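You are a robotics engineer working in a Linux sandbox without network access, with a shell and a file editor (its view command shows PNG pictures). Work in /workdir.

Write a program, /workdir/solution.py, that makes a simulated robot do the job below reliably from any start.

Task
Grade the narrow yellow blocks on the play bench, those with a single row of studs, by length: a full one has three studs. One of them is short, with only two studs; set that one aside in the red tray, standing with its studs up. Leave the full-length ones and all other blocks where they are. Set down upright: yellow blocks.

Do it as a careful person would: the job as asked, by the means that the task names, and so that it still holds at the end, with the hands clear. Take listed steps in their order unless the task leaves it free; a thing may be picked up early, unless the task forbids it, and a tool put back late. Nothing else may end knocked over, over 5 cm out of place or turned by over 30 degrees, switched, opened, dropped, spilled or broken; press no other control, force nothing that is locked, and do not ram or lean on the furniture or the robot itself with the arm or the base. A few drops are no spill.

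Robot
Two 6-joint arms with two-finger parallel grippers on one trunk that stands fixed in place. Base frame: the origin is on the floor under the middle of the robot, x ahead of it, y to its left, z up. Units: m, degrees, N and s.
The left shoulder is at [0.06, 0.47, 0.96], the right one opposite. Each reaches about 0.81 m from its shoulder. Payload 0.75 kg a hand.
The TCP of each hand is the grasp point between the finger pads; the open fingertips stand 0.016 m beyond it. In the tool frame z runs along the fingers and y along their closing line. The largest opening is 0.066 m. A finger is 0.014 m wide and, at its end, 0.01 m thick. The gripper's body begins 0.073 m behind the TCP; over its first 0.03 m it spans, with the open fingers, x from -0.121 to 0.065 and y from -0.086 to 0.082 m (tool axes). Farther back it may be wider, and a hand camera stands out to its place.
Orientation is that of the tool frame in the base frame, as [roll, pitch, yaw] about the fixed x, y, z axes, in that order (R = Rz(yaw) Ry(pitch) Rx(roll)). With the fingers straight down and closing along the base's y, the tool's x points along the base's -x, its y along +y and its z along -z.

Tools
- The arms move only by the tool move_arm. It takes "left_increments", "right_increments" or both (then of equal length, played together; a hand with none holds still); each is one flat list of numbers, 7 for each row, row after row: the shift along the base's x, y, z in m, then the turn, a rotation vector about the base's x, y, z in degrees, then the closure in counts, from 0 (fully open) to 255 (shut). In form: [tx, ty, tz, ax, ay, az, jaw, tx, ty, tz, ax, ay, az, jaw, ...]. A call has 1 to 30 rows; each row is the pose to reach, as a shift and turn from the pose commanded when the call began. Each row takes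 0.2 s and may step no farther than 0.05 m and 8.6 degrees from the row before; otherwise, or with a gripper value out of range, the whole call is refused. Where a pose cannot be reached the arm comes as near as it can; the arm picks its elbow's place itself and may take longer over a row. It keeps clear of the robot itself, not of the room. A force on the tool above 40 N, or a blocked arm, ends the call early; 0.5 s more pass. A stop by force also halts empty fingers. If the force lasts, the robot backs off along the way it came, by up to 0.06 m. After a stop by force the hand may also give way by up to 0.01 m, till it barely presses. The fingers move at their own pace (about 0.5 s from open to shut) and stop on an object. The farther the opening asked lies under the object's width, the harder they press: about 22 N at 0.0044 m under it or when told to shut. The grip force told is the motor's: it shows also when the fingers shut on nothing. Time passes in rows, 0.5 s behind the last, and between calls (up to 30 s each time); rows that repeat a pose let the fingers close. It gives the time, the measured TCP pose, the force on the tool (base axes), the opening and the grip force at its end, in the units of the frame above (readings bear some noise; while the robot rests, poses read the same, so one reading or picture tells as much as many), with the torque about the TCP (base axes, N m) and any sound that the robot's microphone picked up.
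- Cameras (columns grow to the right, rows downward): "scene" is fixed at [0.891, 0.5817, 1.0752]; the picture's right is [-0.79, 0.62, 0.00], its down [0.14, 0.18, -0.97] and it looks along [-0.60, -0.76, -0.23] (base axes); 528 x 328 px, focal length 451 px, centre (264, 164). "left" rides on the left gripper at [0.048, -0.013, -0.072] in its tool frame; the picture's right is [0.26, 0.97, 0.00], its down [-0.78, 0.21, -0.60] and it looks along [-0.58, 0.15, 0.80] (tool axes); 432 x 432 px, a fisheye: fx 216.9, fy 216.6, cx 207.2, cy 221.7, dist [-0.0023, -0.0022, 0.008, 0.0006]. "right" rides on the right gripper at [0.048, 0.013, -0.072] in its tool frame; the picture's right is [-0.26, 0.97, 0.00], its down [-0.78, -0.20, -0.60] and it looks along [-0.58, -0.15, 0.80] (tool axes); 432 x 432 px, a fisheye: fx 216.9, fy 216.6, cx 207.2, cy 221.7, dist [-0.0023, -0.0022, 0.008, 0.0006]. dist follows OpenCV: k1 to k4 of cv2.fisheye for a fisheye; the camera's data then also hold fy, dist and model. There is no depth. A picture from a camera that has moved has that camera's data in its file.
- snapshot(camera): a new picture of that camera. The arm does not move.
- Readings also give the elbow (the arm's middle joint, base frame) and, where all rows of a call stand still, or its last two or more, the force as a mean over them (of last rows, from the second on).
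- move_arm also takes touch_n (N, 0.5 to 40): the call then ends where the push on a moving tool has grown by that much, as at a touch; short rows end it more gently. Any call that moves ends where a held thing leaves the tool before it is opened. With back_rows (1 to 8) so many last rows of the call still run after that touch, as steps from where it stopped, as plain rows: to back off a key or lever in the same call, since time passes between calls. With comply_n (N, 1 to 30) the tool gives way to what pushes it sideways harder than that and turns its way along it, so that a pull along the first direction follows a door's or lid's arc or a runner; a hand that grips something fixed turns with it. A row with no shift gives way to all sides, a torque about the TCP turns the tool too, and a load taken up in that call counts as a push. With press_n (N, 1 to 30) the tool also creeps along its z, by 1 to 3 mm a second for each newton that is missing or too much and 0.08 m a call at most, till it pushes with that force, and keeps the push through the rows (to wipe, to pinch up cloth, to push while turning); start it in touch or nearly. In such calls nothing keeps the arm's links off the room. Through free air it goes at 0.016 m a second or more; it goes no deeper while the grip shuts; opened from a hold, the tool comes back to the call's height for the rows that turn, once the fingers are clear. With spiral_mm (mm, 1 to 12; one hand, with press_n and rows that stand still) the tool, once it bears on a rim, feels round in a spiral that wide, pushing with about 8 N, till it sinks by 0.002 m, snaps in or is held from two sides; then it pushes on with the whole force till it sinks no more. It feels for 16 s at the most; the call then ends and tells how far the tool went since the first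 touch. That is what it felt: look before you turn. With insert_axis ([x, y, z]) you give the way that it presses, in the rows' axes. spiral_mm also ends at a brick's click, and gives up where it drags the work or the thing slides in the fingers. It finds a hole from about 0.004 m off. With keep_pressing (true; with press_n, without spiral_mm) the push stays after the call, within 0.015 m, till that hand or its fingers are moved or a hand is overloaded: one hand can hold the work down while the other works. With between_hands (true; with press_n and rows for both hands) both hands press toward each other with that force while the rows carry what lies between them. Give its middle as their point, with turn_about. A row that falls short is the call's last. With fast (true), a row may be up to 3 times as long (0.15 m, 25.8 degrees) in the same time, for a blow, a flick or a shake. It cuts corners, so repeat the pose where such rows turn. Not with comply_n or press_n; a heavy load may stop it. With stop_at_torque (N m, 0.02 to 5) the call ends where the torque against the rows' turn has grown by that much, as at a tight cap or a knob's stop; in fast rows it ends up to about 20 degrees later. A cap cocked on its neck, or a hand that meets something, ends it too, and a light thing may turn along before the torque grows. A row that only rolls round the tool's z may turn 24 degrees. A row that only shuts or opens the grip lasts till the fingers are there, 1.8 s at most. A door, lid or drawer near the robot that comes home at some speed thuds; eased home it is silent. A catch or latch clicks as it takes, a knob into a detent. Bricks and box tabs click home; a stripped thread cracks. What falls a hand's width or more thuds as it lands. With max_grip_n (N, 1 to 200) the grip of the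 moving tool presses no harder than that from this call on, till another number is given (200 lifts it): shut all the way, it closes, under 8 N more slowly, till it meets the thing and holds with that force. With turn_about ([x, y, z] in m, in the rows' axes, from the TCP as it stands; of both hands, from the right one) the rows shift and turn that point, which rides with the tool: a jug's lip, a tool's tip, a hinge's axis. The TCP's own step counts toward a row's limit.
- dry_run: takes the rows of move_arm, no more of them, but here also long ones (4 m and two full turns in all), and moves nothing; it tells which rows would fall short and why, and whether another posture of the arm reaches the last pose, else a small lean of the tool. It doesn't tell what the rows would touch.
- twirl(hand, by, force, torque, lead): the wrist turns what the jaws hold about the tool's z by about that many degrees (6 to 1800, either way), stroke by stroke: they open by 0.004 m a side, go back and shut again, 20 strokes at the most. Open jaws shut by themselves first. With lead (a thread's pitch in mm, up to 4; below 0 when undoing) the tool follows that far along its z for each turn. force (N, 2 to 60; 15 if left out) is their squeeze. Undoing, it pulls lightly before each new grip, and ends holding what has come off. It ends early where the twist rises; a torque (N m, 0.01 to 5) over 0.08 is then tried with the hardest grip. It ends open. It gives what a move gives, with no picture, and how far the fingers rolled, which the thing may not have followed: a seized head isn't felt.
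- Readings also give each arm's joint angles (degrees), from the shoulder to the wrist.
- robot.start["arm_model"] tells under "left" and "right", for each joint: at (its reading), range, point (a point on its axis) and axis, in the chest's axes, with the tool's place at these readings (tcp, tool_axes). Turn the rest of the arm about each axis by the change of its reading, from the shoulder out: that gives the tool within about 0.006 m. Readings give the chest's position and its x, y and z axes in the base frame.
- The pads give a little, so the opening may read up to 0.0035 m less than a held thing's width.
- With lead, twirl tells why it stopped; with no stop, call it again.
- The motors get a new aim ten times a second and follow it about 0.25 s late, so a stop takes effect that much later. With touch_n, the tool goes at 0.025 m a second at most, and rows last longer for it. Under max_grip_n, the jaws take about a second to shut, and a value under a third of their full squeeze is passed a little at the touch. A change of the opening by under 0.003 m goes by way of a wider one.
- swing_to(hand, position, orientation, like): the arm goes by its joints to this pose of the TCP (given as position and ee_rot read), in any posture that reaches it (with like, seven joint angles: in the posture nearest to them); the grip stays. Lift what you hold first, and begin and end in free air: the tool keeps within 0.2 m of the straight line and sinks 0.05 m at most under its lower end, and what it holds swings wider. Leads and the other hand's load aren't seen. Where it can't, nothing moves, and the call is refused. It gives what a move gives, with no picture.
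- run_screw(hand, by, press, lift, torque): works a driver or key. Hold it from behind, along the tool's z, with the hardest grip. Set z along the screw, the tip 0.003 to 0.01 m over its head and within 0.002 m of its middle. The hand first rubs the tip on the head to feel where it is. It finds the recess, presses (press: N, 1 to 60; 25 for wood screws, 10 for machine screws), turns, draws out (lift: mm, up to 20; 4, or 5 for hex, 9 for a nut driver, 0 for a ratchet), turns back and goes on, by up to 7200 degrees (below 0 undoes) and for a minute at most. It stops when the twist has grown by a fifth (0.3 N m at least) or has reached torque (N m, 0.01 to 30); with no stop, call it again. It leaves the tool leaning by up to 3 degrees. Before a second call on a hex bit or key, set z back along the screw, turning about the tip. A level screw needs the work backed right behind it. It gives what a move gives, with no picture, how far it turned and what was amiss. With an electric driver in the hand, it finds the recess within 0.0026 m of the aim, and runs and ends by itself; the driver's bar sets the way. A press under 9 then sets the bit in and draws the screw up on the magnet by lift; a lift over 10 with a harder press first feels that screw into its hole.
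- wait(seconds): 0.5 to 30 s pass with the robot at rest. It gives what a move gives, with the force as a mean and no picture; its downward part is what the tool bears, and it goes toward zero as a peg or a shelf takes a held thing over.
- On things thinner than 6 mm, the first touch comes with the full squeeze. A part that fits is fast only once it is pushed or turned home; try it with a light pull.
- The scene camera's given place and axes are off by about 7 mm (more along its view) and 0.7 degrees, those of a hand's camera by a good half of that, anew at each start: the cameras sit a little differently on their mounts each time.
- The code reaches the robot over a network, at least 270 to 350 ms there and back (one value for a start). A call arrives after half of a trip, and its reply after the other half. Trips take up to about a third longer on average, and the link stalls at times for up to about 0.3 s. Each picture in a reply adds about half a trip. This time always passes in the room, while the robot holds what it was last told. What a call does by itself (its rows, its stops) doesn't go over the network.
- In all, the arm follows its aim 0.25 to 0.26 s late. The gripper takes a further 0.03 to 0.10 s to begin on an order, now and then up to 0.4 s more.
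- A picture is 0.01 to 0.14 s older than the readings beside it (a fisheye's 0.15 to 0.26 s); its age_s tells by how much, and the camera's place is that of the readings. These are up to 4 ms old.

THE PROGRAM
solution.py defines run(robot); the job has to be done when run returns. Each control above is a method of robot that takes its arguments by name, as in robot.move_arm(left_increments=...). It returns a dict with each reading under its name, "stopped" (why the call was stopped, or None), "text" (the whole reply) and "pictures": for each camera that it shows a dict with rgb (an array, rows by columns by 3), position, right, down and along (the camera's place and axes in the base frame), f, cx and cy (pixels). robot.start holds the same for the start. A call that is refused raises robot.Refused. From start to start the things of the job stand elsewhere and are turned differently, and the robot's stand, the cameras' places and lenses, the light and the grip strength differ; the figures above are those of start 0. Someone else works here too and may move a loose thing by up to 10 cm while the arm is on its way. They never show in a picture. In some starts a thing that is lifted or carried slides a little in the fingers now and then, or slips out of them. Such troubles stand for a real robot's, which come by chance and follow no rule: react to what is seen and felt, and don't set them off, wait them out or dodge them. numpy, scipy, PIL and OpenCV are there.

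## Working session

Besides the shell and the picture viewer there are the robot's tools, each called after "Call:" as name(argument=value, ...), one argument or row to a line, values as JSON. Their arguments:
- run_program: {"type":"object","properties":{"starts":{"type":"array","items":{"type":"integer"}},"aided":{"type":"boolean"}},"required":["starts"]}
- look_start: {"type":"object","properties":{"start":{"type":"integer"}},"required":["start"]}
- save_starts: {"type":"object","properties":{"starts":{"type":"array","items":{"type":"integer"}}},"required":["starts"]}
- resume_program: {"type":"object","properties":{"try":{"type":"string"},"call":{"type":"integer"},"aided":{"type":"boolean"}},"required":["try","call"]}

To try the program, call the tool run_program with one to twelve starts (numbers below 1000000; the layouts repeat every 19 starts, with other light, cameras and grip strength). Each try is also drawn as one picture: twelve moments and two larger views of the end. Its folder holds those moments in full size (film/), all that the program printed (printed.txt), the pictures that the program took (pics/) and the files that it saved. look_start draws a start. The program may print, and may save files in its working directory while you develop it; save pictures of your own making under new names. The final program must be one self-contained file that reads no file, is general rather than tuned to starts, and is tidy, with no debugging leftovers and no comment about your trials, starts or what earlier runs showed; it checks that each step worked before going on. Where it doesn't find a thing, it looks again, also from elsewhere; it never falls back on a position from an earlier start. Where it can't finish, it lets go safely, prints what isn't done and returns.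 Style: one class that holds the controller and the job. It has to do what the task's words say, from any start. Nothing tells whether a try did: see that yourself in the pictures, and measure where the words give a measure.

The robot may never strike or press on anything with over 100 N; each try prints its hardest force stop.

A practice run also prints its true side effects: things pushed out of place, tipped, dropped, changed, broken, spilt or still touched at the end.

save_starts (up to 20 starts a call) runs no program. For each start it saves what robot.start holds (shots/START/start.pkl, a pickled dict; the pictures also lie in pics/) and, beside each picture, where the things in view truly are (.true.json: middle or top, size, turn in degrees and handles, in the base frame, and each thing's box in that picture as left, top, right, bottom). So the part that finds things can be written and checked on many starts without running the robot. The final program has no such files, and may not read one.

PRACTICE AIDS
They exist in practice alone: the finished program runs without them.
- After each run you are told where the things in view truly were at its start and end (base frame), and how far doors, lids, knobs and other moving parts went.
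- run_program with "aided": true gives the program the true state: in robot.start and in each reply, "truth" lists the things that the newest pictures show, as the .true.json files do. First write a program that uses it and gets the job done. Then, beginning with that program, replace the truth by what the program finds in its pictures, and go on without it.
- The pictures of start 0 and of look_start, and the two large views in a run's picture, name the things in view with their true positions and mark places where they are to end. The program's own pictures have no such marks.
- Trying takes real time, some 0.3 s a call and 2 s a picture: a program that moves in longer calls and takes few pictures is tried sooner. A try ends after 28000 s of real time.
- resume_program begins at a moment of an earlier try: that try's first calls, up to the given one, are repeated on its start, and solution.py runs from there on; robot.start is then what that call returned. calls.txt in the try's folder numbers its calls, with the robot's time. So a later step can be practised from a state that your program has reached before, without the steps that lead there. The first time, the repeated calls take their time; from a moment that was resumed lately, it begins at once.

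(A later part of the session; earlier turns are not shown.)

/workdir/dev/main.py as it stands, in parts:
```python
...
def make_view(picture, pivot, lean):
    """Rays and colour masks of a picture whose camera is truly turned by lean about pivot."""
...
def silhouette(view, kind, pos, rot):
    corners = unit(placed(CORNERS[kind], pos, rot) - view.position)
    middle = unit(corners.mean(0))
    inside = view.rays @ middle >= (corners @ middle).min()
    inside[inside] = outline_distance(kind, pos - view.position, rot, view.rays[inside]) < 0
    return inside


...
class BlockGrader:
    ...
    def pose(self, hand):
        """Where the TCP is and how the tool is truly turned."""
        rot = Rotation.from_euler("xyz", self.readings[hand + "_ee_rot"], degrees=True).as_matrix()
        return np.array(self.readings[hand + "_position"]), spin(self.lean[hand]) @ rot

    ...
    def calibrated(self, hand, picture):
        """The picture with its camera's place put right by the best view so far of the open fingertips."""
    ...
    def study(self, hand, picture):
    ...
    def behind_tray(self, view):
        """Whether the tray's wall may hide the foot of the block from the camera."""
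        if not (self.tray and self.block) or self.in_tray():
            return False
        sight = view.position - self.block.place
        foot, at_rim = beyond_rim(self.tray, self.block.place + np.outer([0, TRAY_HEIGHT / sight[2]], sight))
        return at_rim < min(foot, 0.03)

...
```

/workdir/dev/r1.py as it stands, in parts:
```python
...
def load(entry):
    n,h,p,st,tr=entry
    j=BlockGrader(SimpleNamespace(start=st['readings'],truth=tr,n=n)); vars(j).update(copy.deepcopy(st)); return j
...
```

```bash
cd /workdir; sed -n 420,820p dev/main.py
```

```text
    contours, _ = cv2.findContours(region.astype(np.uint8), cv2.RETR_EXTERNAL, cv2.CHAIN_APPROX_NONE)
    if not contours:
        return 0.0
    columns, rows = np.vstack(contours)[:, 0].T
    return mask[rows, columns].mean()


def locate(view, blob):
    """Rough place of a blob on the bench, and its area in square metres; None if it is far off."""
    ray = unit(view.rays[blob].mean(0))
    distance = (BENCH_Z + 0.028 - view.position[2]) / min(ray[2], -0.01)
    xy = (view.position + distance * ray)[:2]
    if np.any(xy < WORK_AREA[0]) or np.any(xy > WORK_AREA[1]):
        return None, 0.0
    return np.append(xy, BENCH_Z), blob.sum() * (distance / view.focal[0]) ** 2


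def identify(view, patch, kinds, place, lean_spread):
    """The fit of that (kind, rest) among kinds which explains a patch near place best."""
    guesses = []
    for kind, rest in kinds:
        yaws = np.arange(0, 180 if rest in ("upright", "upside down") else 360, 15)
        errors = np.array([length(edge_errors(view, patch, kind, *resting_pose(kind, rest, place, yaw),
                                              patch.size / 3)) for yaw in yaws])
        dips = np.flatnonzero((errors <= np.roll(errors, 1)) & (errors <= np.roll(errors, -1)))
        guesses += [(errors[i], kind, rest, yaws[i]) for i in dips]
    settings = (0.06, 0.06, 0.01, 60, lean_spread, lean_spread), (patch.size / 3, 3)
    best = cheapest(fit_outline(view, patch, kind, rest, place, yaw, *settings)
                    for _, kind, rest, yaw in sorted(guesses)[:8])
    place = np.append(best.place[:2], BENCH_Z)
    return cheapest([best] + [fit_outline(view, patch, best.kind, best.rest, place, best.yaw + angle, *settings)
                              for angle in (0, 90)])


def cheapest(fits):
    return min(fits, key=lambda fit: fit.cost)


def refit(view, colour, last, turns=(0,)):
    """Fit a thing near its last pose, though it is partly hidden or runs into others of its colour."""
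    pieces = blobs(view.mask[colour] & grow(silhouette(view, last.kind, last.pos, last.rot), 30), 50)
    patch = pieces and edge_patch(view, colour, np.any(pieces, axis=0))
    if not patch:
        return None

    def misfit(guess):
        pose = resting_pose(last.kind, last.rest, *guess)
        errors = edge_errors(view, patch, last.kind, *pose, 5)
        return length(errors) * (1 + length(guess[0] - last.place))
    shifts = grid(*[np.linspace(-0.02, 0.02, 7)] * 2).reshape(-1, 2) @ np.eye(2, 3)
    guess = min(((last.place + shift, last.yaw + angle) for shift in shifts for angle in turns), key=misfit)
    return fit_outline(view, patch, last.kind, last.rest, *guess, (0.01, 0.01, 0.004, 6, 1.5, 1.5), (5, 2.5))


def no_third_stud(view, bare, fit):
    """Whether bare ground shows at both ends of a block, where a full one would go on."""
    pos, rot = fit.shown
    own = grow(silhouette(view, "short", pos, rot), 2)
    ends = [end for end in (rot[:, 0], -rot[:, 0]) if end[2] > -0.5]
    return all((silhouette(view, "full", pos + PITCH / 2 * end, rot) & bare & ~own).sum() > 0.05 * own.sum()
               for end in ends)


# ---------------------------------------------------------------- the job

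class GiveUp(Exception):
    """The job has used up its looks."""


class BlockGrader:
    """Drives the arms, keeps what they have seen, and does the job."""

    def __init__(self, robot):
        self.robot = robot
        self.readings = robot.start
        self.jaw = dict.fromkeys(HANDS, 0)
        self.lead = {hand: np.zeros(6) for hand in HANDS}   # joint commands less joint angles
        self.lean = {hand: np.zeros(3) for hand in HANDS}   # true turn of the tool from the read one
        self.mount = {hand: SimpleNamespace(shift=np.zeros(3), cost=320) for hand in HANDS}
        self.hand = HANDS[0]                                # the hand at work; the other is parked
        self.grasp = None                                   # the tool in the held block's frame
        self.taken_from = None                              # the tool's pose when it gripped
        self.block = self.tray = None
        self.bench_z = BENCH_Z
        self.on_bench = []                                  # points at which something has stood
        self.hints = {"block": [], "tray": []}              # (doubt, place) worth a closer look
        self.untouched = False                              # the block since it was last made out
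        self.fallen = False                                 # the block since it was last set down
        self.misses = []                                    # targets that have led nowhere
        self.looks = 0
        self.trouble = "the job took too many tries"        # why the last step failed
        self.cells = grid(*(np.arange(low, high, CELL) for low, high in WORK_AREA.T))
        self.free = np.zeros(self.cells.shape[:2], bool)
        self.clutter = np.zeros(self.cells.shape[:2], bool)

    # ------------------------------------------------------------ moving

    def pose(self, hand):
        """Where the TCP is and how the tool is truly turned."""
        rot = Rotation.from_euler("xyz", self.readings[hand + "_ee_rot"], degrees=True).as_matrix()
        return np.array(self.readings[hand + "_position"]), spin(self.lean[hand]) @ rot

    def held_pose(self):
        tcp, tool = self.pose(self.hand)
        rot = tool @ self.grasp.rot.T
        return tcp - rot @ self.grasp.pos, rot

    def joints(self, hand, pos, rot):
        return arm_joints(hand, pos, spin(-self.lean[hand]) @ rot)

    def reachable(self, hand, pos, rot):
        rot, slant = within_reach(hand, pos, spin(-self.lean[hand]) @ rot)
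        return spin(self.lean[hand]) @ rot, slant

    def send(self, hand, rows):
        """Play rows of shifts and turns; False if the robot ended them early."""
        rows = np.column_stack([rows, np.full(len(rows), self.jaw[hand])])
        self.readings = self.robot.move_arm(**{hand + "_increments": rows.ravel().tolist()})
        if self.readings["stopped"]:
            self.lead[hand] = np.zeros(6)
        if self.grasp:
            self.check_hold()
        return not self.readings["stopped"]

    def follow(self, hand, pos, rot, step):
        """Run along closely spaced poses, commanding each joint ahead by its play."""
        joints = self.joints(hand, pos, rot)
        leads = [self.lead[hand]]
        for change in np.diff(joints, axis=0):
            leads.append(np.clip(leads[-1] + 4 * change, -JOINT_PLAY, JOINT_PLAY))
        pos, rot = tool_pose(hand, joints + leads)
        effort = np.maximum(length(np.diff(pos, axis=0)) / step, angle_between(rot[1:], rot[:-1]) / 6)
        effort = np.append(0, np.cumsum(effort))
        marks = np.searchsorted(effort, np.linspace(0, effort[-1], int(effort[-1]) + 2))
        marks = np.append(marks, marks[-1])
        for first in range(0, len(marks) - 1, 30):
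            origin, rows = marks[first], marks[first + 1:first + 31]
            self.lead[hand] = leads[rows[-1]]
            if not self.send(hand, np.hstack([pos[rows] - pos[origin], rotvec(rot[rows] @ rot[origin].T)])):
                return False
        return True

    def line(self, hand, pos, rot):
        """Poses along a straight line to a goal, the wrist turning as its joints' ranges allow."""
        here, facing = self.pose(hand)
        ends = self.joints(hand, here, facing), self.joints(hand, pos, self.reachable(hand, pos, rot)[0])
        return np.linspace(here, pos, 300), spin(self.lean[hand]) @ tool_pose(hand, np.linspace(*ends, 300))[1]

    def move(self, hand, pos, rot, step=GENTLE, tolerance=0.003):
        """Go straight to a pose and make up what the arm falls short; False if it is held off."""
        error = np.inf
        for _ in range(3):
            ran = self.follow(hand, *self.line(hand, pos, rot), step)
            miss = self.pose(hand)[0] - pos
            stuck, error = length(miss) > error - 0.002, length(miss)
            if ran and error < tolerance:
                break
            if step <= GENTLE and miss[2] > (0.006 if stuck else 0.013):
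                return False
        return error < 2 * tolerance

    def headroom(self, pos, rot):
        """How far the hand, with what it holds, is above the height at which it may travel."""
        points = hand_shape(OPENING)
        if self.grasp:
            points = np.vstack([points, (BLOCK_BOX - self.grasp.pos) @ self.grasp.rot])
        points = placed(points, pos, rot)
        tops = np.interp(points[..., 0] - PLATFORM_X, [0.02, 0.06], [PLATFORM_Z, self.bench_z + CLUTTER_HEIGHT])
        return (points[..., 2] - tops).min(-1) - TRAVEL_GAP

    def rise(self, hand):
        """Lift the hand straight up to where it may travel."""
        pos, rot = self.pose(hand)
        lift = -self.headroom(pos, rot)
        return lift < 0.008 or self.move(hand, pos + (lift + 0.005) * UP, rot, 2 * GENTLE, 0.01)

    def travel(self, hand, pos, rot):
        """Go to a pose over everything on the bench, ending above it if it is too low."""
        for _ in range(3):
            if not self.rise(hand):
                return False
            way, turns = self.line(hand, pos, rot)
            lift = np.maximum(-self.headroom(way, turns), 0)
            way[:, 2] += np.maximum(lift - np.linspace(lift[0], 0, len(lift)), 0)
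            turns[1:] = self.reachable(hand, way[1:], turns[1:])[0]
            if self.follow(hand, way, turns, BRISK) and length(self.pose(hand)[0] - way[-1]) < 0.015:
                return True
        return False

    def set_jaws(self, hand, opening):
        counts = int(np.clip(255 * (1 - opening / OPENING), 0, 255))
        if counts != self.jaw[hand]:
            self.jaw[hand] = counts
            self.send(hand, np.zeros((4, 6)))
        return self.readings[hand + "_gripper_width"]

    def park(self, hand):
        parked = length(self.pose(hand)[0] - PARKED[hand]) < 0.04
        return parked or self.travel(hand, PARKED[hand], FINGERS_DOWN)

    def use(self, hand):
        """Make this the hand at work, with the other one out of its way."""
        self.hand = hand
        return self.park(HANDS[1 - HANDS.index(hand)])

    # ------------------------------------------------------------ seeing

    def look(self):
        """Study a new picture of the hand at work; returns which of block and tray it showed."""
        self.looks += 1
        if self.looks > MOST_LOOKS:
            raise GiveUp
        picture = self.robot.snapshot(camera=self.hand)["pictures"][self.hand]
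        return self.study(self.hand, picture)

    def calibrated(self, hand, picture):
        """The picture with its camera's place put right by the best view so far of the open fingertips."""
        pivot, tool = self.pose(hand)
        tool = spin(-self.lean[hand]) @ tool
        if self.readings[hand + "_gripper_width"] > OPENING - 0.001:
            fit = fit_mount(make_view(picture, pivot, np.zeros(3)), tool)
            self.mount[hand] = cheapest([self.mount[hand], fit or self.mount[hand]])
        return {**picture, "position": picture["position"] + tool @ self.mount[hand].shift}

    def study(self, hand, picture):
        picture, pivot = self.calibrated(hand, picture), self.pose(hand)[0]
        view = make_view(picture, pivot, self.lean[hand])
        tray = self.spot_tray(view, 3.0)
        levelled = tray and tray.backed > 0.7 and tray.size > 90 and tray.cost < 60
        if levelled:
            self.lean[hand] = self.lean[hand] + tray.lean
            view = make_view(picture, pivot, self.lean[hand])
        things = view.mask["yellow"] | view.mask["red"] | view.mask["cool"]
        bare = ~(things | view.mask["hidden"])
        if self.tray:
            things &= ~(view.mask["red"] & grow(silhouette(view, "tray", self.tray.pos, self.tray.rot), 12))
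        if self.behind_tray(view):
            view.mask["hidden"] |= view.mask["red"]
        block = None if self.grasp else self.spot_block(view, ~(things | view.mask["hidden"]))
        if block:
            things &= ~grow(silhouette(view, "short", *block.shown), 4)
            self.map_bench(make_view(picture, pivot, self.lean[hand] + block.lean), bare, things)
            if block.cost < 30 and not levelled:
                self.lean[hand] = self.lean[hand] + 0.4 * block.lean
        elif self.grasp:
            self.map_bench(view, bare, things & ~grow(silhouette(view, "short", *self.held_pose()), 40))
        return {name for name, fit in (("block", block), ("tray", tray)) if fit}

    def behind_tray(self, view):
        """Whether the tray's wall may hide the foot of the block from the camera."""
        if not (self.tray and self.block) or self.in_tray():
            return False
        sight = view.position - self.block.place
        foot, at_rim = beyond_rim(self.tray, self.block.place + np.outer([0, TRAY_HEIGHT / sight[2]], sight))
        return at_rim < min(foot, 0.03)

    def note_footing(self, view, fit, floor):
        corners = placed(CORNERS[fit.kind], fit.pos, fit.rot)
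        self.on_bench += list(corners[corners[:, 2] < fit.place[2] + 0.005, :2])
        if length(fit.place - view.position) < 0.25:
            self.bench_z = fit.place[2] - floor

    def unmoved_tray(self, view):
        fit = self.tray and refit(view, "red", self.tray)
        if not (fit and fit.filled > 0.95 and fit.backed > 0.25 and fit.size > 90):
            return None
        if fit.backed > 0.45 and fit.cost < 100:
            self.tray = fit
        return fit if length((fit.place - self.tray.place)[:2]) < 0.02 else None

    def spot_tray(self, view, lean_spread):
        """The red tray's fit. A far or partial view only confirms that it stands where it stood."""
        confirmed = self.unmoved_tray(view)
        found = [(*locate(view, blob), blob) for blob in blobs(view.mask["red"], 200)]
        for place, area, _ in [item for item in found if item[1] > 0.006][:2]:
            pieces = [blob for other, size, blob in found if size and length(other - place) < 0.14]
            patch = edge_patch(view, "red", np.any(pieces, axis=0))
            fit = patch and identify(view, patch, [("tray", "upright")], place, lean_spread)
            if (fit and fit.filled > 0.96 and fit.backed > (0.72 if confirmed else 0.6) and fit.cost < 100
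                    and length(fit.lean) < 9 and abs(fit.place[2] - BENCH_Z) < 0.03
                    and (fit.size > 90 or not self.tray)):
                self.tray = fit
                self.note_footing(view, fit, 0.0)
                return fit
            self.hints["tray"].append((100 - 2000 * area, place))
        return confirmed

    def yellow_fits(self, view, lean_spread):
        """Fits of the yellow things that could be the short block, nearest to its last place first."""
        found = [(*locate(view, blob), blob) for blob in blobs(view.mask["yellow"], 120)]
        found = [(place, blob) for place, area, blob in found if 0.0009 < area < 0.008]
        centre = self.block.place if self.block else view.pivot
        for place, blob in sorted(found, key=lambda item: length(item[0] - centre))[:5]:
            patch = edge_patch(view, "yellow", blob)
            fit = patch and identify(view, patch, YELLOW_KINDS, place, lean_spread)
            if fit and fit.kind == "short" and fit.overlap > 0.6:
                yield fit

    def add_hint(self, fit):
        away = length(fit.place - self.block.place) if self.block else (fit.rest != "upright") * 0.2
        self.hints["block"].append((fit.cost + 100 * (1 - fit.backed) + 400 * away, fit.place))

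    def lone_block(self, view, ground):
        """A free-standing block whose length the view proves, or which is where the short one was."""
        for fit in self.yellow_fits(view, 2.5):
            away = length(fit.place - self.block.place) if self.block else np.inf
            clear = (fit.overlap > 0.84 and fit.cost < 100 and fit.size > 38
                     and abs(fit.place[2] - BENCH_Z) < 0.028)
            followed = away < 0.025 and fit.rest == self.block.rest and fit.backed > 0.4
            graded = (fit.backed > 0.7 and (fit.rest == "upright" or away < 0.25)
                      and no_third_stud(view, ground, fit))
            if clear and (followed or graded):
                return fit
            self.add_hint(fit)
        return None

    def unmoved_block(self, view):
        fit = self.untouched and refit(view, "yellow", self.block)
        return fit if fit and fit.filled > 0.92 and fit.backed > 0.4 and fit.size > 38 else None

    def moved_block(self, view, ground):
        """A short block on a part of the bench that was free, however near other yellow things are."""
        newly = self.free & self.covered(view, view.mask["yellow"])
        for cells in blobs(trim(newly, 4), 100)[:2]:
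            guess = resting("short", "upright", np.append(self.cells[cells].mean(0), self.bench_z), 0)
            fit = refit(view, "yellow", guess, range(0, 180, 15))
            if (fit and fit.filled > 0.94 and fit.backed > 0.5 and fit.size > 38
                    and self.free[self.footprint(fit, 0)].mean() > 0.7 and no_third_stud(view, ground, fit)):
                return fit
        return None

    def spot_block(self, view, ground):
        fit = self.lone_block(view, ground) or self.unmoved_block(view) or self.moved_block(view, ground)
        if fit:
            self.block, self.untouched = fit, True
            self.note_footing(view, fit, TRAY_FLOOR * self.in_tray())
        return fit

    def footprint(self, block, margin):
        """The cells of the bench under a block."""
        half = np.ptp(BLOCK_BOX @ RESTS[block.rest].T, axis=0)[:2] / 2
        return np.all(np.abs((self.cells - block.place[:2]) @ turn("z", block.yaw)[:2, :2]) < half + margin, -1)

    def against(self, view, mask, height):
        """The cells near the camera whose point at this height over the bench appears on a mask."""
        points = np.dstack([self.cells, np.full(self.free.shape, self.bench_z + height)])
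        return (length(points - view.position) < 0.4) & sample(view, mask, points)

    def covered(self, view, things):
        """The cells that the things on a mask may stand on."""
        return self.against(view, things, 0.004) & self.against(view, things, 0.03)

    def map_bench(self, view, bare, things):
        """Note which cells are free, but for the short block, and which have other things on them."""
        free = self.against(view, bare, 0.004) | self.against(view, bare, 0.03)
        if not self.grasp:
            free |= self.footprint(self.block, 0.004)
        taken = self.covered(view, trim(things, 2)) & ~free
        self.clutter = self.clutter & ~free | taken
        self.free = self.free & ~taken | free

    def in_tray(self):
        return bool(self.tray) and beyond_rim(self.tray, self.block.place) < -TRAY_WALL

    def look_at(self, place, aside):
        """Look down on a place with the holding or else the nearer hand, turned aside by some degrees."""
        hand = self.hand if self.grasp else min(
            HANDS, key=lambda hand: length(place - SHOULDER[hand]) - 0.06 * (hand == self.hand))
        outward = (place - SHOULDER[hand]) * [1, 1, 0]
        pos = place - unit(outward) * max(length(outward) - 0.59, 0)
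        pos[2] = self.bench_z + VIEW_HEIGHT
        rot = turn("z", atan(outward[1], outward[0]) + aside) @ FINGERS_DOWN
        if self.use(hand) and self.travel(hand, pos, rot) and not self.holds():
            self.set_jaws(hand, OPENING)
        return self.look()

    def search(self, thing):
        """Look for 'block' or 'tray': where it was, where it seems to be, then all over the bench."""
        last = getattr(self, thing)
        planned = [(130 + 10 * i, np.array([*xy, BENCH_Z])) for i, xy in enumerate(SURVEY)]
        if last:
            planned += [(0, last.place)] + [(110, last.place + [*shift, 0]) for shift in NEARBY]
        for aside in (0, 50):
            visited = []
            while len(visited) < len(planned) + 6:
                places = [(doubt, place) for doubt, place in planned + self.hints[thing]
                          if all(length((place - other)[:2]) > 0.04 for other in visited)]
                if not places:
                    break
                visited.append(min(places, key=lambda item: item[0])[1])
                if thing in self.look_at(visited[-1], aside):
                    self.hints[thing] = []
                    return True
        self.trouble = f"the {thing} was not found"
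        return False

    # ------------------------------------------------------------ planning

    def clearance(self, points, tips=0):
        """Least distance of each set of points from the things about; tips may come near the bench."""
        outside, inside = (cv2.distanceTransform(mask.astype(np.uint8), cv2.DIST_L2, 5) * CELL
```

```bash
cd /workdir; sed -n 820,1250p dev/main.py
```

```text
        outside, inside = (cv2.distanceTransform(mask.astype(np.uint8), cv2.DIST_L2, 5) * CELL
                           for mask in (~self.clutter, self.clutter))
        cell = np.clip(np.rint((points[..., :2] - WORK_AREA[0]) / CELL), 0, np.array(inside.shape) - 1)
        height = points[..., 2] - self.bench_z
        wall = np.abs(beyond_rim(self.tray, points) + TRAY_WALL / 2) - TRAY_WALL / 2
        obstacles = (((outside - inside)[tuple(np.moveaxis(cell.astype(int), -1, 0))], height - CLUTTER_HEIGHT),
                     (wall, height - TRAY_HEIGHT),
                     (points[..., 0] - PLATFORM_X, points[..., 2] - PLATFORM_Z))
        gaps = [(np.hypot(np.maximum(beside, 0), np.maximum(over, 0))
                 + np.minimum(np.maximum(beside, over), 0)).min(-1) for beside, over in obstacles]
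        return np.min(gaps + [height[..., tips:].min(-1, initial=1.0)], axis=0)

    def hand_clearance(self, pos, rot, width):
        return self.clearance(placed(hand_shape(min(width + 0.01, OPENING)), pos, rot), TIP_POINTS)

    @staticmethod
    def crowding(gap):
        return 2 * (0.024 / np.clip(gap, 0.004, 0.024) - 1) ** 2 + 16000 * np.maximum(0.004 - gap, 0)

    def handling_cost(self, hand, pos, rot, grasps):
        """For each block pose and each grasp, how awkward it is to have the hand there."""
        costs = np.full((len(pos), len(grasps.pos)), np.inf)
        level = np.abs(rot[:, 2] @ grasps.rot[:, :, 1].T) < 0.2
        from_above = rot[:, 2] @ grasps.rot[:, :, 2].T < -0.3
        for width in np.unique(grasps.width):
            i, j = np.nonzero(level & from_above & (grasps.width == width))
            if len(i) == 0:
                continue
            tcp = pos[i] + (rot[i] @ grasps.pos[j, :, None])[..., 0]
            tool, slant = self.reachable(hand, tcp, rot[i] @ grasps.rot[j])
            joints = self.joints(hand, tcp, tool)
            strain = np.maximum(np.maximum(JOINT_RANGE[0] - joints, joints - JOINT_RANGE[1]).max(-1), 0)
            cost = (slant / 4) ** 2 + (strain / 2) ** 3 + (acos(-tool[:, 2, 2]) / 40) ** 2
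            fair = (slant < 20) & (strain < 8)
            gap = self.hand_clearance(tcp[fair], tool[fair], width)
            costs[i[fair], j[fair]] = cost[fair] + self.crowding(gap)
        return costs

    def stands(self):
        """Poses in which the block may be put down: in the tray, or where the bench is known to be."""
        offsets = grid(np.linspace(-0.03, 0.03, 7), np.linspace(-0.02, 0.02, 5)).reshape(-1, 2)
        goals = self.tray.place + offsets @ self.tray.rot[:, :2].T + TRAY_FLOOR * UP
        hull = cv2.convexHull(np.float32(self.on_bench) * 1000)
        spots = np.vstack([self.cells[::8, ::8].reshape(-1, 2), self.block.place[:2]])
        inside = np.array([cv2.pointPolygonTest(hull, tuple(xy * 1000), True) for xy in spots]) / 1000
        spots = np.column_stack([spots, np.full(len(spots), self.bench_z)])
        usable = (inside > 0.01) & (beyond_rim(self.tray, spots) > 0.025)
        groups = [("upright", goals, (length(offsets) / 0.03) ** 2, True)]
        for rest in ["upright"] if self.block.rest == "upright" else ["upright", "on end", "on its side"]:
            groups.append((rest, spots[usable], np.maximum(2 - inside[usable] / 0.02, 0) ** 2, False))

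        poses = []
        for rest, places, costs, final in groups:
            for yaw in np.arange(0, 180 if rest == "upright" else 360, 15):
                pos, rot = resting_pose("short", rest, places, yaw)
                gap = self.clearance(placed(BLOCK_BOX, pos, rot), len(BLOCK_BOX))
                for twin in (rot, rot @ turn("z", 180)):
                    poses += [(p, twin, cost, final, rest) for p, cost in zip(pos, costs + self.crowding(gap))
                              if cost < WORST_COST]
        return records(poses, "pos", "rot", "cost", "final", "rest")

    def plan(self):
        """The stands, each with the least cost of finishing the job by way of it."""
        stands = self.stands()
        handling = np.array([self.handling_cost(hand, stands.pos, stands.rot, FIRM) for hand in HANDS])
        stands.total = np.where(stands.final, stands.cost, np.inf)
        for _ in range(5):
            onward = (handling + stands.total[:, None]).min(1) + FIRM.cost
            regrasp = REGRASP_COST + (handling + onward[:, None]).min((0, 2))
            stands.total = stands.cost + np.where(stands.final, 0, regrasp)
        return stands

    def change(self, last, hand, pos, rot):
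        """A small cost for turning the hand far, or a larger one for giving up the last target."""
        if last is None:
            return angle_between(rot, self.pose(hand)[1]) / 300
        return last.firmness * (3 * (hand != last.hand) + np.minimum(angle_between(rot, last.rot) / 15, 2)
                                + np.minimum(length(pos - last.pos) / 0.02, 1))

    def repetition(self, pos, rot):
        """A cost for tool poses like those that have led nowhere."""
        return sum(15 * ((length(pos - miss.pos) < 0.015) & (rot[..., 1] @ miss.rot[:, 1] > 0.9))
                   for miss in self.misses)

    def choose_grasp(self, last):
        """Hand and tool pose with which to take the block from where it is; None if there is none."""
        stands, block = self.plan(), self.block
        pos, rot = placed(GRASPS.pos, block.pos, block.rot), block.rot @ GRASPS.rot
        targets = []
        for hand in HANDS:
            costs = (self.handling_cost(hand, block.pos[None], block.rot[None], GRASPS)[0]
                     + self.change(last, hand, pos, rot) + self.repetition(pos, rot) + GRASPS.cost)
            likely = np.argsort(costs)[:24]
            onward = self.handling_cost(hand, stands.pos, stands.rot, select(GRASPS, likely))
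            targets += zip(costs[likely] + (onward + stands.total[:, None]).min(0), [hand] * len(likely), likely)
        cost, hand, g = min(targets)
        if cost > WORST_COST:
            return None
        return SimpleNamespace(hand=hand, pos=pos[g], rot=self.reachable(hand, pos[g], rot[g])[0],
                               grasp=select(GRASPS, g), needs="block", cost=cost)

    def choose_stand(self, last):
        """Where the tool is to be when it lets go of the block; None if it can do so nowhere."""
        stands, hand = self.plan(), self.hand
        pos, rot = stands.pos + stands.rot @ self.grasp.pos, stands.rot @ self.grasp.rot
        costs = (self.handling_cost(hand, stands.pos, stands.rot, select(self.grasp, None))[:, 0]
                 + self.change(last, hand, pos, rot) + self.repetition(pos, rot) + stands.total)
        s = np.argmin(costs)
        if costs[s] > WORST_COST:
            return None
        return SimpleNamespace(hand=hand, pos=pos[s], rot=self.reachable(hand, pos[s], rot[s])[0],
                               rest=stands.rest[s], needs="tray" if stands.final[s] else None, cost=costs[s])

    def choose_way_out(self, target):
        """A short shift over the bench that takes the block to where it can be gripped firmly, or None."""
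        block, grasp = self.block, select(target.grasp, None)
        shifts = np.vstack([turn("z", np.arange(0, 360, 15))[..., 0] * far for far in (0.02, 0.03, 0.045, 0.06)])
        way = shifts[:, None] * np.linspace(0, 1, 9)[:, None] + WAY_OUT_LIFT * UP
        gaps = np.minimum(self.clearance(placed(BLOCK_BOX, block.pos + way, block.rot), len(BLOCK_BOX)),
                          self.hand_clearance(target.pos + way, target.rot, target.grasp.width))
        pos, rot = block.pos + shifts, np.tile(block.rot, (len(shifts), 1, 1))
        costs = (np.min([self.handling_cost(hand, pos, rot, FIRM) for hand in HANDS], axis=(0, 2))
                 + self.handling_cost(self.hand, pos, rot, grasp)[:, 0] + length(shifts) / 0.03)
        safe = (gaps.min(1) > min(gaps[0, 0] - 0.001, 0.008)) & (shifts[:, 0] > min(
            np.min(self.on_bench, axis=0)[0] + 0.04 - block.place[0], -0.001))
        costs = np.where(safe, costs - 100 * gaps[:, 1:4].mean(1), np.inf)
        return shifts[costs.argmin()] if costs.min() < 12 else None

    # ------------------------------------------------------------ handling

    def room_to_open(self, pos, rot, width):
        """An opening that shares the room between the block and whatever stands next to it."""
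        return min(width + 0.01 + max(self.hand_clearance(pos, rot, width) - 0.003, 0), OPENING)

    def check_hold(self):
        """Note if the block has left the fingers; it is then expected below them."""
        self.block.place = np.append(self.pose(self.hand)[0][:2], self.bench_z)
        if self.readings[self.hand + "_gripper_width"] < 0.015:
            self.grasp, self.fallen, self.trouble = None, True, "the block slipped out of the fingers"

    def holds(self):
        return self.grasp is not None

    def close_in(self, choose, standoff, height):
        """Bring the hand to height over a target, which is chosen anew, and more firmly, after every look.

        A new target is first looked at from standoff back along the fingers.
        """
        target, close, carrying = None, False, self.holds()
        for _ in range(10):
            last, target = target, choose(target)
            if target is None:
                self.trouble = "no safe way to take the block on was found"
                return None
            target.firmness = min(3 * last.firmness, 27) if last else 2
            steady = (last is not None and last.hand == target.hand and length(last.pos - target.pos) < 0.03
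                      and angle_between(last.rot, target.rot) < 16)
            pos, rot = self.pose(target.hand)
            if steady and close and length((pos - target.pos)[:2]) < 0.008 and angle_between(rot, target.rot) < 8:
                return target
            close = steady and self.move(target.hand, target.pos + height * UP, target.rot)
            if not steady and self.use(target.hand):
                self.travel(target.hand, target.pos - standoff * target.rot[:, 2], target.rot)
            if self.holds() == carrying and not self.keep_up(target):
                self.misses.append(target)
                if not self.search(target.needs):
                    return None
                target = None
            if self.holds() != carrying:
                return None
        self.trouble = "the hand could not be brought into place"
        return None

    def keep_up(self, target):
        """Look, and shift a target along with the thing it belongs to; False if that is gone or has been moved."""
        before = target.needs and getattr(self, target.needs)
        seen = self.look()
        if not before:
            return True
        drift = getattr(self, target.needs).place - before.place
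        target.pos = target.pos + drift
        return target.needs in seen and length(drift[:2]) < 0.03

    def sink(self, pos, rot, stride):
        """Go down to a pose in strides; False, with the load taken off again, if something bears the hand.

        A held block is not steered on the way, since sideways corrections would feel like touches.
        """
        hand, shortfall, carrying = self.hand, 0.0, self.holds()
        for _ in range(30):
            here, facing = self.pose(hand)
            if here[2] < pos[2] + 0.002 or self.holds() != carrying:
                return True
            goal = np.append((here if carrying else pos)[:2], max(here[2] - stride, pos[2]))
            self.follow(hand, *self.line(hand, goal, facing if carrying else rot), GENTLE)
            shortfall = max(shortfall + self.pose(hand)[0][2] - goal[2] - 0.001, 0)
            if shortfall > 0.002 + stride:
                self.send(hand, np.array([[0, 0, shortfall, 0, 0, 0]]))
                break
        return False

    def reach_round(self, target):
        """Lower the open fingers round the block, trying a little to either side if they are held off."""
        for aside in (0.0, 0.003, -0.003):
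            goal = target.pos + aside * target.rot[:, 1]
            if aside:
                self.move(target.hand, self.pose(target.hand)[0] + 0.015 * UP, target.rot)
            if self.sink(goal, target.rot, 0.008) or self.pose(target.hand)[0][2] < goal[2] + 0.005:
                return True
        return False

    def grip(self, target):
        """Close the fingers on the block; True if they then hold something of the right width."""
        hand, opening = target.hand, self.room_to_open(target.pos, target.rot, target.grasp.width)
        self.set_jaws(hand, opening)
        self.trouble, self.untouched = "the fingers did not close on the block", False
        if self.reach_round(target) and -0.0045 < self.set_jaws(hand, 0.0) - target.grasp.width < 0.002:
            self.grasp, self.taken_from = target.grasp, target
        else:
            self.set_jaws(hand, opening)
            self.misses.append(target)
        return self.holds()

    def draw_out(self, shift):
        """Shift the gripped block just clear of the bench, and leave it there."""
        pos, rot = self.pose(self.hand)
        for step in (WAY_OUT_LIFT * UP, WAY_OUT_LIFT * UP + shift):
            if self.holds():
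                self.move(self.hand, pos + step, rot)
        if self.holds() and not self.sink(pos + shift - 0.02 * UP, rot, 0.004) and self.holds():
            self.let_go()

    def lower(self, target):
        """Lower the block till something bears it; False unless that is near the expected height."""
        self.trouble = "the block did not come to rest where it should"
        return (self.move(self.hand, target.pos + 0.026 * UP, target.rot)
                and not self.sink(target.pos - 0.034 * UP, target.rot, 0.004) and self.holds())

    def let_go(self):
        width, self.grasp, self.fallen = self.grasp.width, None, False
        self.set_jaws(self.hand, self.room_to_open(*self.pose(self.hand), width))
        self.rise(self.hand)

    def put_down(self):
        """Carry the block to its next stand and leave it there."""
        for _ in range(3):
            target = self.holds() and self.close_in(self.choose_stand, 0.14, 0.08)
            if not target:
                return
            if self.lower(target):
                self.block.rest = target.rest
                self.let_go()
                return
            self.rise(self.hand)

    def move_on(self, target):
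        """Take the block to its next stand; by a weak hold only as far as it takes to get a firm one."""
        shift = self.choose_way_out(target) if target.grasp.cost > 3 else None
        if not self.grip(target):
            return
        if shift is None:
            self.rise(self.hand)
            self.put_down()
        else:
            self.draw_out(shift)
        self.put_back()

    def put_back(self):
        """Leave a block that cannot be taken on where it was picked up."""
        if self.holds():
            self.travel(self.hand, self.taken_from.pos, self.taken_from.rot)
            self.lower(self.taken_from)
        if self.holds():
            self.let_go()

    # ------------------------------------------------------------ the whole

    def glance_round(self):
        """Take from the first pictures where the tray is and where the short block may be."""
        pictures = self.robot.start["pictures"]
        view = make_view(pictures["scene"], np.array(pictures["scene"]["position"]), np.zeros(3))
        self.spot_tray(view, 0.7)
        for fit in self.yellow_fits(view, 0.7):
            self.add_hint(fit)
        for hand in HANDS:
            self.study(hand, pictures[hand])

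    def finished(self):
        return self.untouched and not self.fallen and self.block.rest == "upright" and self.in_tray()

    def work(self):
        """Move the block on till it is seen upright in the tray; False if that cannot be done."""
        self.glance_round()
        if not (self.tray or self.search("tray")):
            return False
        for _ in range(MOST_ROUNDS):
            if not self.search("block"):
                return False
            target = not self.finished() and self.close_in(self.choose_grasp, 0.1, 0.055)
            if self.finished():
                return True
            if target:
                self.move_on(target)
        return False

    def run(self):
        try:
            done = self.work()
        except (GiveUp, self.robot.Refused):
            done = False
        self.put_back()
        for hand in HANDS:
            self.park(hand)
        if done:
            print("Done: the short yellow block stands upright in the red tray.")
        else:
            print(f"Not done: the short yellow block does not stand in the red tray; {self.trouble}.")


def run(robot):
    BlockGrader(robot).run()
```

```bash
cd /workdir; cat dev/hook.py; cat dev/stage_hook.py; cat dev/r1.py; cat dev/ed.py; cat dev/t3.py; ls runs
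```

```text
# ======== development hook
import pickle, time, traceback, copy
_LOG=[]; _OUT=[]
def _p(*a): _OUT.append(' '.join(str(x) for x in a))
def _mm(v): return '['+' '.join('%.0f'%(1000*x) for x in v)+']'
def _dg(v): return '['+' '.join('%.1f'%x for x in v)+']'
class _Rec:
    def __init__(s,r): s.r=r; s.start=r.start; s.Refused=r.Refused; s.truth=r.start.get('truth'); s.n=0
    def move_arm(s,**k):
        o=s.r.move_arm(**k); s.n+=1
        h=[x for x in k if x.endswith('_increments')][0][:-11]
        _p('   #%d mv %s rows %d t=%.1f'%(s.n,h[0],len(k[h+'_increments'])//7,o['clock']),_mm(o[h+'_position']),'cmd',_mm(k[h+'_increments'][-7:-4]),'F',_dg(o[h+'_wrist_force']),'w %.4f'%o[h+'_gripper_width'],('STOPPED '+o['stopped']) if o['stopped'] else '',
           ' '.join(l for l in o['text'].split('\n') if not l.startswith(('left_','right_','clock','chest','left joints','right joints')))[:300])
        return o
    def snapshot(s,**k):
        o=s.r.snapshot(**k); s.n+=1; s.truth=o.get('truth'); return o
def _state(j): return copy.deepcopy({k:v for k,v in vars(j).items() if k not in ('robot','readings','cells','work','glance_round')})|{'readings':{k:v for k,v in j.readings.items() if k not in('pictures','truth')}}
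def _wrap(name,show):
    f=getattr(BlockGrader,name)
    def g(j,*a,**k):
        if name=='study': _LOG.append((j.robot.n,a[0],a[1],_state(j),j.robot.truth))
        t=time.process_time(); o=f(j,*a,**k); s=show(j,a,o)
        if s is not None: _p(name,s,'(%.1fs)'%(time.process_time()-t) if time.process_time()-t>1.5 else '')
        return o
    setattr(BlockGrader,name,g)
def _tr(j,name):
    for t in j.robot.truth or []:
        if t['name']==name: return t
def _fit(j,f,name):
    if f is None: return 'none'
    s='%s %s yaw %.0f c%.0f o%.2f f%.2f b%.2f s%.0f lean%s'%(f.rest,_mm(f.place),f.yaw%180,f.cost,f.overlap,f.filled,f.backed,f.size,_dg(f.lean[:2]))
    t=_tr(j,name)
    if t: s+=' ERR'+_mm(f.place[:2]-(t.get('centre') or t['top'])[:2])+' %.0f tilt %s'%((f.yaw-t['yaw']+90)%180-90,t.get('tilt'))
    return s
def _tg(j,a,t):
    if t is None: return 'none'
    return ' '.join('%s=%s'%(k,v if k!='cost' else round(v,1)) for k,v in vars(t).items() if k not in('pos','rot','grasp'))+(_mm(t.grasp.pos) if hasattr(t,'grasp') else '')+' '+_mm(t.pos)+' tilt %.0f roll %.0f yaw %.0f gap %.0f'%(np.degrees(np.arcsin(-t.rot[2,0])),np.degrees(np.arcsin(t.rot[2,1])),atan(-t.rot[0,1],t.rot[1,1]),1000*j.hand_clearance(t.pos,t.rot,PITCH))
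_wrap('spot_tray',lambda j,a,o:o and _fit(j,o,'tray red'))
_wrap('spot_block',lambda j,a,o:_fit(j,o,'two-stud block'))
for _n in ('unmoved_block','moved_block'): _wrap(_n,lambda j,a,o:'used' if o else None)
_wrap('add_hint',lambda j,a,o:_fit(j,a[0],'two-stud block'))
_wrap('study',lambda j,a,o:'#%d %s lean %s bench %.3f mount %s %.0f'%(j.robot.n,a[0],_dg(j.lean[a[0]][:2]),j.bench_z,_mm(j.mount[a[0]].shift),j.mount[a[0]].cost))
_wrap('choose_grasp',_tg); _wrap('choose_stand',_tg)
for _n in ('grip','lower','search','reach_round','choose_way_out'): _wrap(_n,lambda j,a,o:'== %s'%o)
for _n in ('move','travel'): _wrap(_n,lambda j,a,o:None if o else 'FAILED to '+_mm(a[1]))
def run(robot):
    j=BlockGrader(_Rec(robot))
    try:
        if '_before' in globals(): _before(j)
        j.run()
    except Exception: _p(traceback.format_exc()); print(traceback.format_exc()[-600:])
    open('trace.txt','w').write('\n'.join(_OUT)+'\n'); pickle.dump(_LOG,open('log.pkl','wb'))
    print('calls',j.robot.n,'looks',j.looks,'clock',j.readings['clock'],'picks',[l[8:13].strip() for l in _OUT if l.startswith('grip')],'lowers',[l[9:14].strip() for l in _OUT if l.startswith('lower')],'stops',sum('STOPPED' in l for l in _OUT))

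def _true(robot,name,near=None):
    c=[t for t in robot.truth if t['name']==name]
    if near is not None: c.sort(key=lambda t:length(np.array((t.get('centre') or t['top'])[:2])-near[:2]))
    return c[0] if c else None
def _xy(t): return np.array([*(t.get('centre') or t['top'])[:2],BENCH_Z])
def _box(t,half):
    g=np.array([(x,y,0) for x in np.linspace(-1,1,21) for y in (-1,1)]+[(x,y,0) for y in np.linspace(-1,1,21) for x in (-1,1)])*[*half,0]
    return _xy(t)+g@turn('z',t['yaw']).T
def _restart(j):
    for h in HANDS: j.park(h); j.set_jaws(h,OPENING)
    pics={c:j.robot.snapshot(camera=c)['pictures'][c] for c in ('left','right','scene')}
    j.robot.start={**j.readings,'pictures':pics}; lead=j.lead
    j.__init__(j.robot); j.lead=lead; _p('RESTART')
def _before(j):
    global GRASPS
    r=j.robot; tray=_true(r,'tray red'); blk=_true(r,'two-stud block',np.array([.4,-.1,0])); yel=_true(r,'three-stud block',np.array([.4,-.25,0]))
    rng=np.random.default_rng(int(1e3*abs(_xy(blk)[:2]).sum())+SEED)
    kind=rng.choice(KINDS); rest='upright'
    keep=GRASPS
    if kind in('wall','neighbour'):
        other,half=(tray,TRAY_HALF) if kind=='wall' else (yel,np.array([.0495,.0165]))
        R=turn('z',other['yaw']); want=np.array([.42,-.12,0])-_xy(other)
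        ax,sg=max([(a,s) for a in (0,1) for s in (1,-1) if kind=='wall' or a==1],key=lambda q:q[1]*R[:,q[0]]@want)
        g=rng.choice(GAPS); dy=rng.uniform(-8,8)
        place=_xy(other)+sg*R[:,ax]*(half[ax]+.0165+g+.033*abs(np.sin(np.radians(dy))))+R[:,1-ax]*rng.uniform(-.5,.5)*(half[1-ax]-.03)
        yaw=other['yaw']+(90 if ax==0 else 0)+dy
        GRASPS=select(GRASPS,GRASPS.width>.06); GRASPS.cost=GRASPS.cost*0
    j.glance_round(); j.tray or j.search('tray')
    for _ in range(4):
        j.search('block'); t=j.close_in(j.choose_grasp,.1,.055)
        if t and j.grip(t): j.rise(j.hand); break
    if not j.holds(): print('STAGING FAILED'); GRASPS=keep; return
    if kind in('wall','neighbour'):
        def choose(last):
            c=[]
            for y in (yaw,yaw+180):
                p,ro=resting_pose('short',rest,np.append(place[:2],j.bench_z),y); pos,rot=p+ro@j.grasp.pos,ro@j.grasp.rot
                tool,sl=j.reachable(j.hand,pos,rot); q=j.joints(j.hand,pos,tool)
                c.append((np.maximum(JOINT_RANGE[0]-q,q-JOINT_RANGE[1]).max()+sl,y,pos,tool))
            _,y,pos,tool=min(c)
            return SimpleNamespace(hand=j.hand,pos=pos,rot=tool,needs=None,rest=rest)
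        t=j.close_in(choose,.14,.08)
        if t: j.lower(t); j.let_go()
        else: kind='slipped'
    else:
        h=j.hand; pos,rot=j.pose(h)
        where={'dropbench':_xy(blk)+[*rng.uniform(-.03,.03,2),0],'droptray':_xy(tray)+[*rng.uniform(-.05,.05,2),0]}[kind]
        rot=rot@turn('y',rng.uniform(-40,40))@turn('x',rng.uniform(-35,35))
        j.travel(h,where+[0,0,.13],j.reachable(h,where+[0,0,.13],rot)[0]); j.grasp=None; j.fallen=True; j.set_jaws(h,OPENING); j.send(h,np.zeros((4,6)))
        place=where
    GRASPS=keep
    j.look_at(place,0); b=_true(r,'two-stud block',place); s='STAGED %s'%kind
    if b:
        s+=' block %s yaw %s tilt %s'%(b.get('centre'),b['yaw'],b.get('tilt'))
        if kind in('wall','neighbour'):
            o=_true(r,other['name'],_xy(other)) or other
            s+=' true gap %.0f'%(1000*length(_box(b,[.033,.0165])[:,None]-_box(o,half)[None]).min())
    print(s); _p(s)
    if kind in('wall','neighbour') and RESTART: _restart(j)
    else: j.glance_round=lambda:None; j.looks=0; j.untouched=False
# replay the study of logged pictures with the present code
import sys,pickle,numpy as np
sys.path.insert(0,'/workdir/dev')
src=open('/workdir/dev/main.py').read()+open('/workdir/dev/hook.py').read(); G={}; exec(src,G); globals().update(G)
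def load(entry):
    n,h,p,st,tr=entry
    j=BlockGrader(SimpleNamespace(start=st['readings'],truth=tr,n=n)); vars(j).update(copy.deepcopy(st)); return j
if __name__=='__main__' or True:
  if len(sys.argv)>2:
    L=pickle.load(open(f'/workdir/runs/{sys.argv[1]}/log.pkl','rb')); lo,hi=map(int,sys.argv[2].split('-'))
    for e in L:
        if lo<=e[0]<=hi:
            j=load(e); j.study(e[1],e[2])
    print('\n'.join(l for l in G['_OUT'] if not l.startswith(('spot_tray','add_hint'))))
class Ed:
    def __init__(s,f='/workdir/dev/main.py'): s.f=f; s.s=open(f).read()
    def between(s,a,b,new):
        assert s.s.count(a)==1,(a,s.s.count(a))
        i=s.s.index(a); j=s.s.index(b,i); s.s=s.s[:i]+new+s.s[j:]
    def rep(s,a,b):
        assert s.s.count(a)==1,(a,s.s.count(a)); s.s=s.s.replace(a,b)
    def save(s): open(s.f,'w').write(s.s)
# planner on true layouts
import sys,time,pickle,json; sys.path.insert(0,'/workdir/dev')
from main import *
np.set_printoptions(suppress=True,linewidth=180,precision=3)
def fit(kind,rest,xy,yaw):
    f=SimpleNamespace(kind=kind,rest=rest,place=np.array([*xy,.76]),yaw=yaw); f.pos,f.rot=resting_pose(kind,rest,f.place,yaw); return f
def setup(s):
    st=pickle.load(open(f'shots/{s}/start.pkl','rb')); T=json.load(open(f'shots/{s}/pics/000_scene.true.json'))['things']
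    j=BlockGrader(SimpleNamespace(start=st))
    j.block=fit('short','upright',T[0]['centre'][:2],T[0]['yaw']); j.tray=fit('tray','upright',T[1]['top'][:2],T[1]['yaw'])
    v=SimpleNamespace(position=np.array([9,9,9.]))
    j.note_footing(v,j.block,0); j.note_footing(v,j.tray,0)
    return j
def rollout(j):
    out=[]
    for k in range(6):
        t=j.choose_grasp(None)
        if t is None: return out+['NONE'],999
        if k==0:c=t.cost
        j.hand=t.hand; j.grasp=t.grasp
        s=j.choose_stand(None)
        rot0=j.block.rot@j.grasp.rot
        d=lambda t:'tilt%+3.0f roll%2.0f gap%2.0f'%(np.degrees(np.arcsin(-t.rot[2,0])),abs(np.degrees(np.arcsin(t.rot[2,1]))),1000*j.hand_clearance(t.pos,t.rot,j.grasp.width))
        out.append('%s%s %s -> %s %s %s'%(t.hand[0],(t.grasp.pos*1000).round().astype(int),d(t),'TRAY' if s.needs else s.rest[:7],s.pos[:2].round(2),d(s)))
        if s.needs: return out,c
        rot=s.rot@j.grasp.rot.T; pos=s.pos-rot@j.grasp.pos
        st=j.stands(); cand=np.flatnonzero(st.rest==s.rest); i=cand[np.argmin(angle_between(st.rot[cand],rot)/200+length(st.pos[cand]-pos))]
        j.block=SimpleNamespace(kind='short',rest=s.rest,pos=st.pos[i],rot=st.rot[i],place=np.r_[s.pos[:2],.76]); j.grasp=None
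    return out+['LOOP'],999
if __name__=='__main__':
  for s in range(19):
    j=setup(s); t0=time.time(); o,c=rollout(j)
    print(s,'%.1f'%c,'%.1fs'%(time.time()-t0),' | '.join(o))
002_start8
003_start0
003_start11
003_start18
003_start7
004_start9
005_start0
005_start11
005_start3
005_start9
006_start0
006_start1
006_start2
006_start3
006_start4
006_start5
008_start0
008_start1
008_start10
008_start12
008_start13
008_start2
008_start3
008_start4
008_start5
008_start6
008_start7
008_start8
009_start10
009_start11
009_start14
009_start15
009_start16
009_start17
009_start18
009_start21
009_start40
009_start9
010_start10
010_start11
010_start15
010_start16
010_start17
010_start18
010_start3
010_start6
011_start11
011_start17
011_start18
011_start3
011_start9
012_start10
012_start15
012_start18
012_start2
012_start9
```

```bash
cd /workdir; export OMP_NUM_THREADS=1; python dev/r1.py 012_start15 40-75 2>&1 | cut -c1-200; echo ------; python dev/r1.py 012_start18 45-70 2>&1 | cut -c1-200
```

```text
spot_block upright [477 -46 763] yaw 56 c7 o0.97 f1.00 b0.78 s55 lean[0.6 0.1] ERR[-0 -8] -1 tilt 0 (1.9s)
study #44 right lean [-1.5 -2.4] bench 0.763 mount [-5 -4 0] 85 (3.0s)
spot_block none (9.1s)
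study #48 right lean [0.0 0.0] bench 0.760 mount [-5 -4 0] 49 (9.8s)
spot_block none 
study #48 left lean [0.0 0.0] bench 0.760 mount [0 0 0] 320 
spot_block upright [474 -41 760] yaw 55 c25 o0.96 f0.99 b1.00 s61 lean[1.8 -0.0] ERR[-3 -3] -2 tilt 0 (2.0s)
study #50 right lean [0.7 -0.0] bench 0.760 mount [-5 -4 0] 49 (3.1s)
spot_block upright [480 -48 759] yaw 56 c11 o0.96 f0.98 b0.62 s56 lean[-0.5 -2.6] ERR[3 -10] -1 tilt 0 (2.1s)
study #52 right lean [0.6 -1.0] bench 0.759 mount [-5 -4 0] 49 (3.1s)
spot_block upright [478 -45 760] yaw 55 c21 o0.96 f0.98 b0.71 s74 lean[-0.7 -2.0] ERR[1 -7] -2 tilt 0 (2.4s)
study #54 right lean [0.4 -0.8] bench 0.760 mount [-5 -4 0] 49 (4.0s)
spot_block upright [479 -47 760] yaw 56 c11 o0.96 f0.98 b0.62 s60 lean[-0.2 -1.5] ERR[2 -9] -1 tilt 0 (2.2s)
study #56 right lean [0.4 -1.4] bench 0.760 mount [-5 -4 0] 49 (3.2s)
spot_block upright [475 -42 760] yaw 55 c32 o0.96 f0.99 b1.00 s64 lean[1.1 0.6] ERR[-2 -4] -2 tilt 0 (2.1s)
study #58 right lean [0.4 -0.8] bench 0.760 mount [-5 -4 0] 49 (4.0s)
spot_block upright [478 -44 760] yaw 55 c14 o0.98 f1.00 b0.82 s94 lean[-0.8 -1.6] ERR[1 -6] -2 tilt 0 (2.2s)
study #62 right lean [0.1 -1.5] bench 0.760 mount [-5 -4 0] 49 (3.4s)
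------
spot_block none (9.1s)
study #49 right lean [0.0 0.0] bench 0.760 mount [7 -1 -11] 121 (10.0s)
spot_block none 
study #49 left lean [0.0 0.0] bench 0.760 mount [-2 2 1] 167 
spot_block upright [323 -76 764] yaw 154 c12 o0.97 f1.00 b1.00 s58 lean[-0.4 0.4] ERR[-1 3] 1 tilt 0 (3.0s)
study #51 right lean [-0.1 0.2] bench 0.764 mount [8 -2 -12] 84 (4.7s)
spot_block none (5.0s)
study #54 left lean [0.0 0.0] bench 0.764 mount [-2 2 1] 167 (6.0s)
spot_block upright [324 -77 762] yaw 154 c9 o0.97 f1.00 b1.00 s57 lean[-0.2 0.4] ERR[-0 2] 1 tilt 0 (2.1s)
study #57 right lean [-0.2 0.3] bench 0.762 mount [8 -2 -11] 47 (3.5s)
spot_block none (3.7s)
study #60 left lean [0.0 0.0] bench 0.762 mount [-2 2 1] 167 (4.5s)
spot_block upright [324 -77 762] yaw 154 c10 o0.97 f1.00 b1.00 s58 lean[-0.2 0.1] ERR[0 2] 1 tilt 0 
study #63 right lean [-0.3 0.4] bench 0.762 mount [8 -2 -12] 47 (2.1s)
spot_block none (5.2s)
study #67 left lean [0.0 0.0] bench 0.762 mount [-2 2 1] 167 (5.7s)
```

```bash
cd /workdir; export OMP_NUM_THREADS=1; cat > dev/r2.py <<'E'
import sys; a=sys.argv[1:]; sys.argv=sys.argv[:1]
exec(open('/workdir/dev/r1.py').read())
L=pickle.load(open(f'/workdir/runs/{a[0]}/log.pkl','rb'))
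ims=[]
for n in map(int,a[1].split(',')):
  for e in L:
    if e[0]==n:
        j=load(e); pic=j.calibrated(e[1],e[2]); v=make_view(pic,j.pose(e[1])[0],j.lean[e[1]])
        print(n,'behind',j.behind_tray(v),'untouched',j.untouched)
        m=np.zeros_like(pic['rgb']); m[v.mask['hidden']]=(60,60,60); m[v.mask['red']]=(200,0,0); m[v.mask['orange']]=(255,128,0); m[v.mask['yellow']]=(255,255,0); m[v.mask['cool']]=(0,0,255)
        if j.block:
            s=silhouette(v,'short',j.block.pos,j.block.rot); m[s&~~(~cv2.erode(s.astype(np.uint8),np.ones((3,3))).astype(bool))]=(0,255,0)
        ims.append(np.hstack([pic['rgb'],m]))
        G['_OUT'].clear(); j.study(e[1],e[2]); print('\n'.join(G['_OUT']))
im=np.vstack(ims); k=2 if len(ims)==1 else 1
cv2.imwrite('/workdir/dev/v.png',cv2.resize(im[...,::-1],None,fx=k,fy=k,interpolation=cv2.INTER_NEAREST))
E
python dev/r2.py 012_start18 54
```

```text
54 behind True untouched True
spot_tray upright [399 3 758] yaw 150 c41 o0.99 f1.00 b0.43 s185 lean[-2.9 1.3] ERR[8 4] -4 tilt None 
spot_block none (5.5s)
study #54 left lean [0.0 0.0] bench 0.764 mount [-2 2 1] 167 (6.4s)
```

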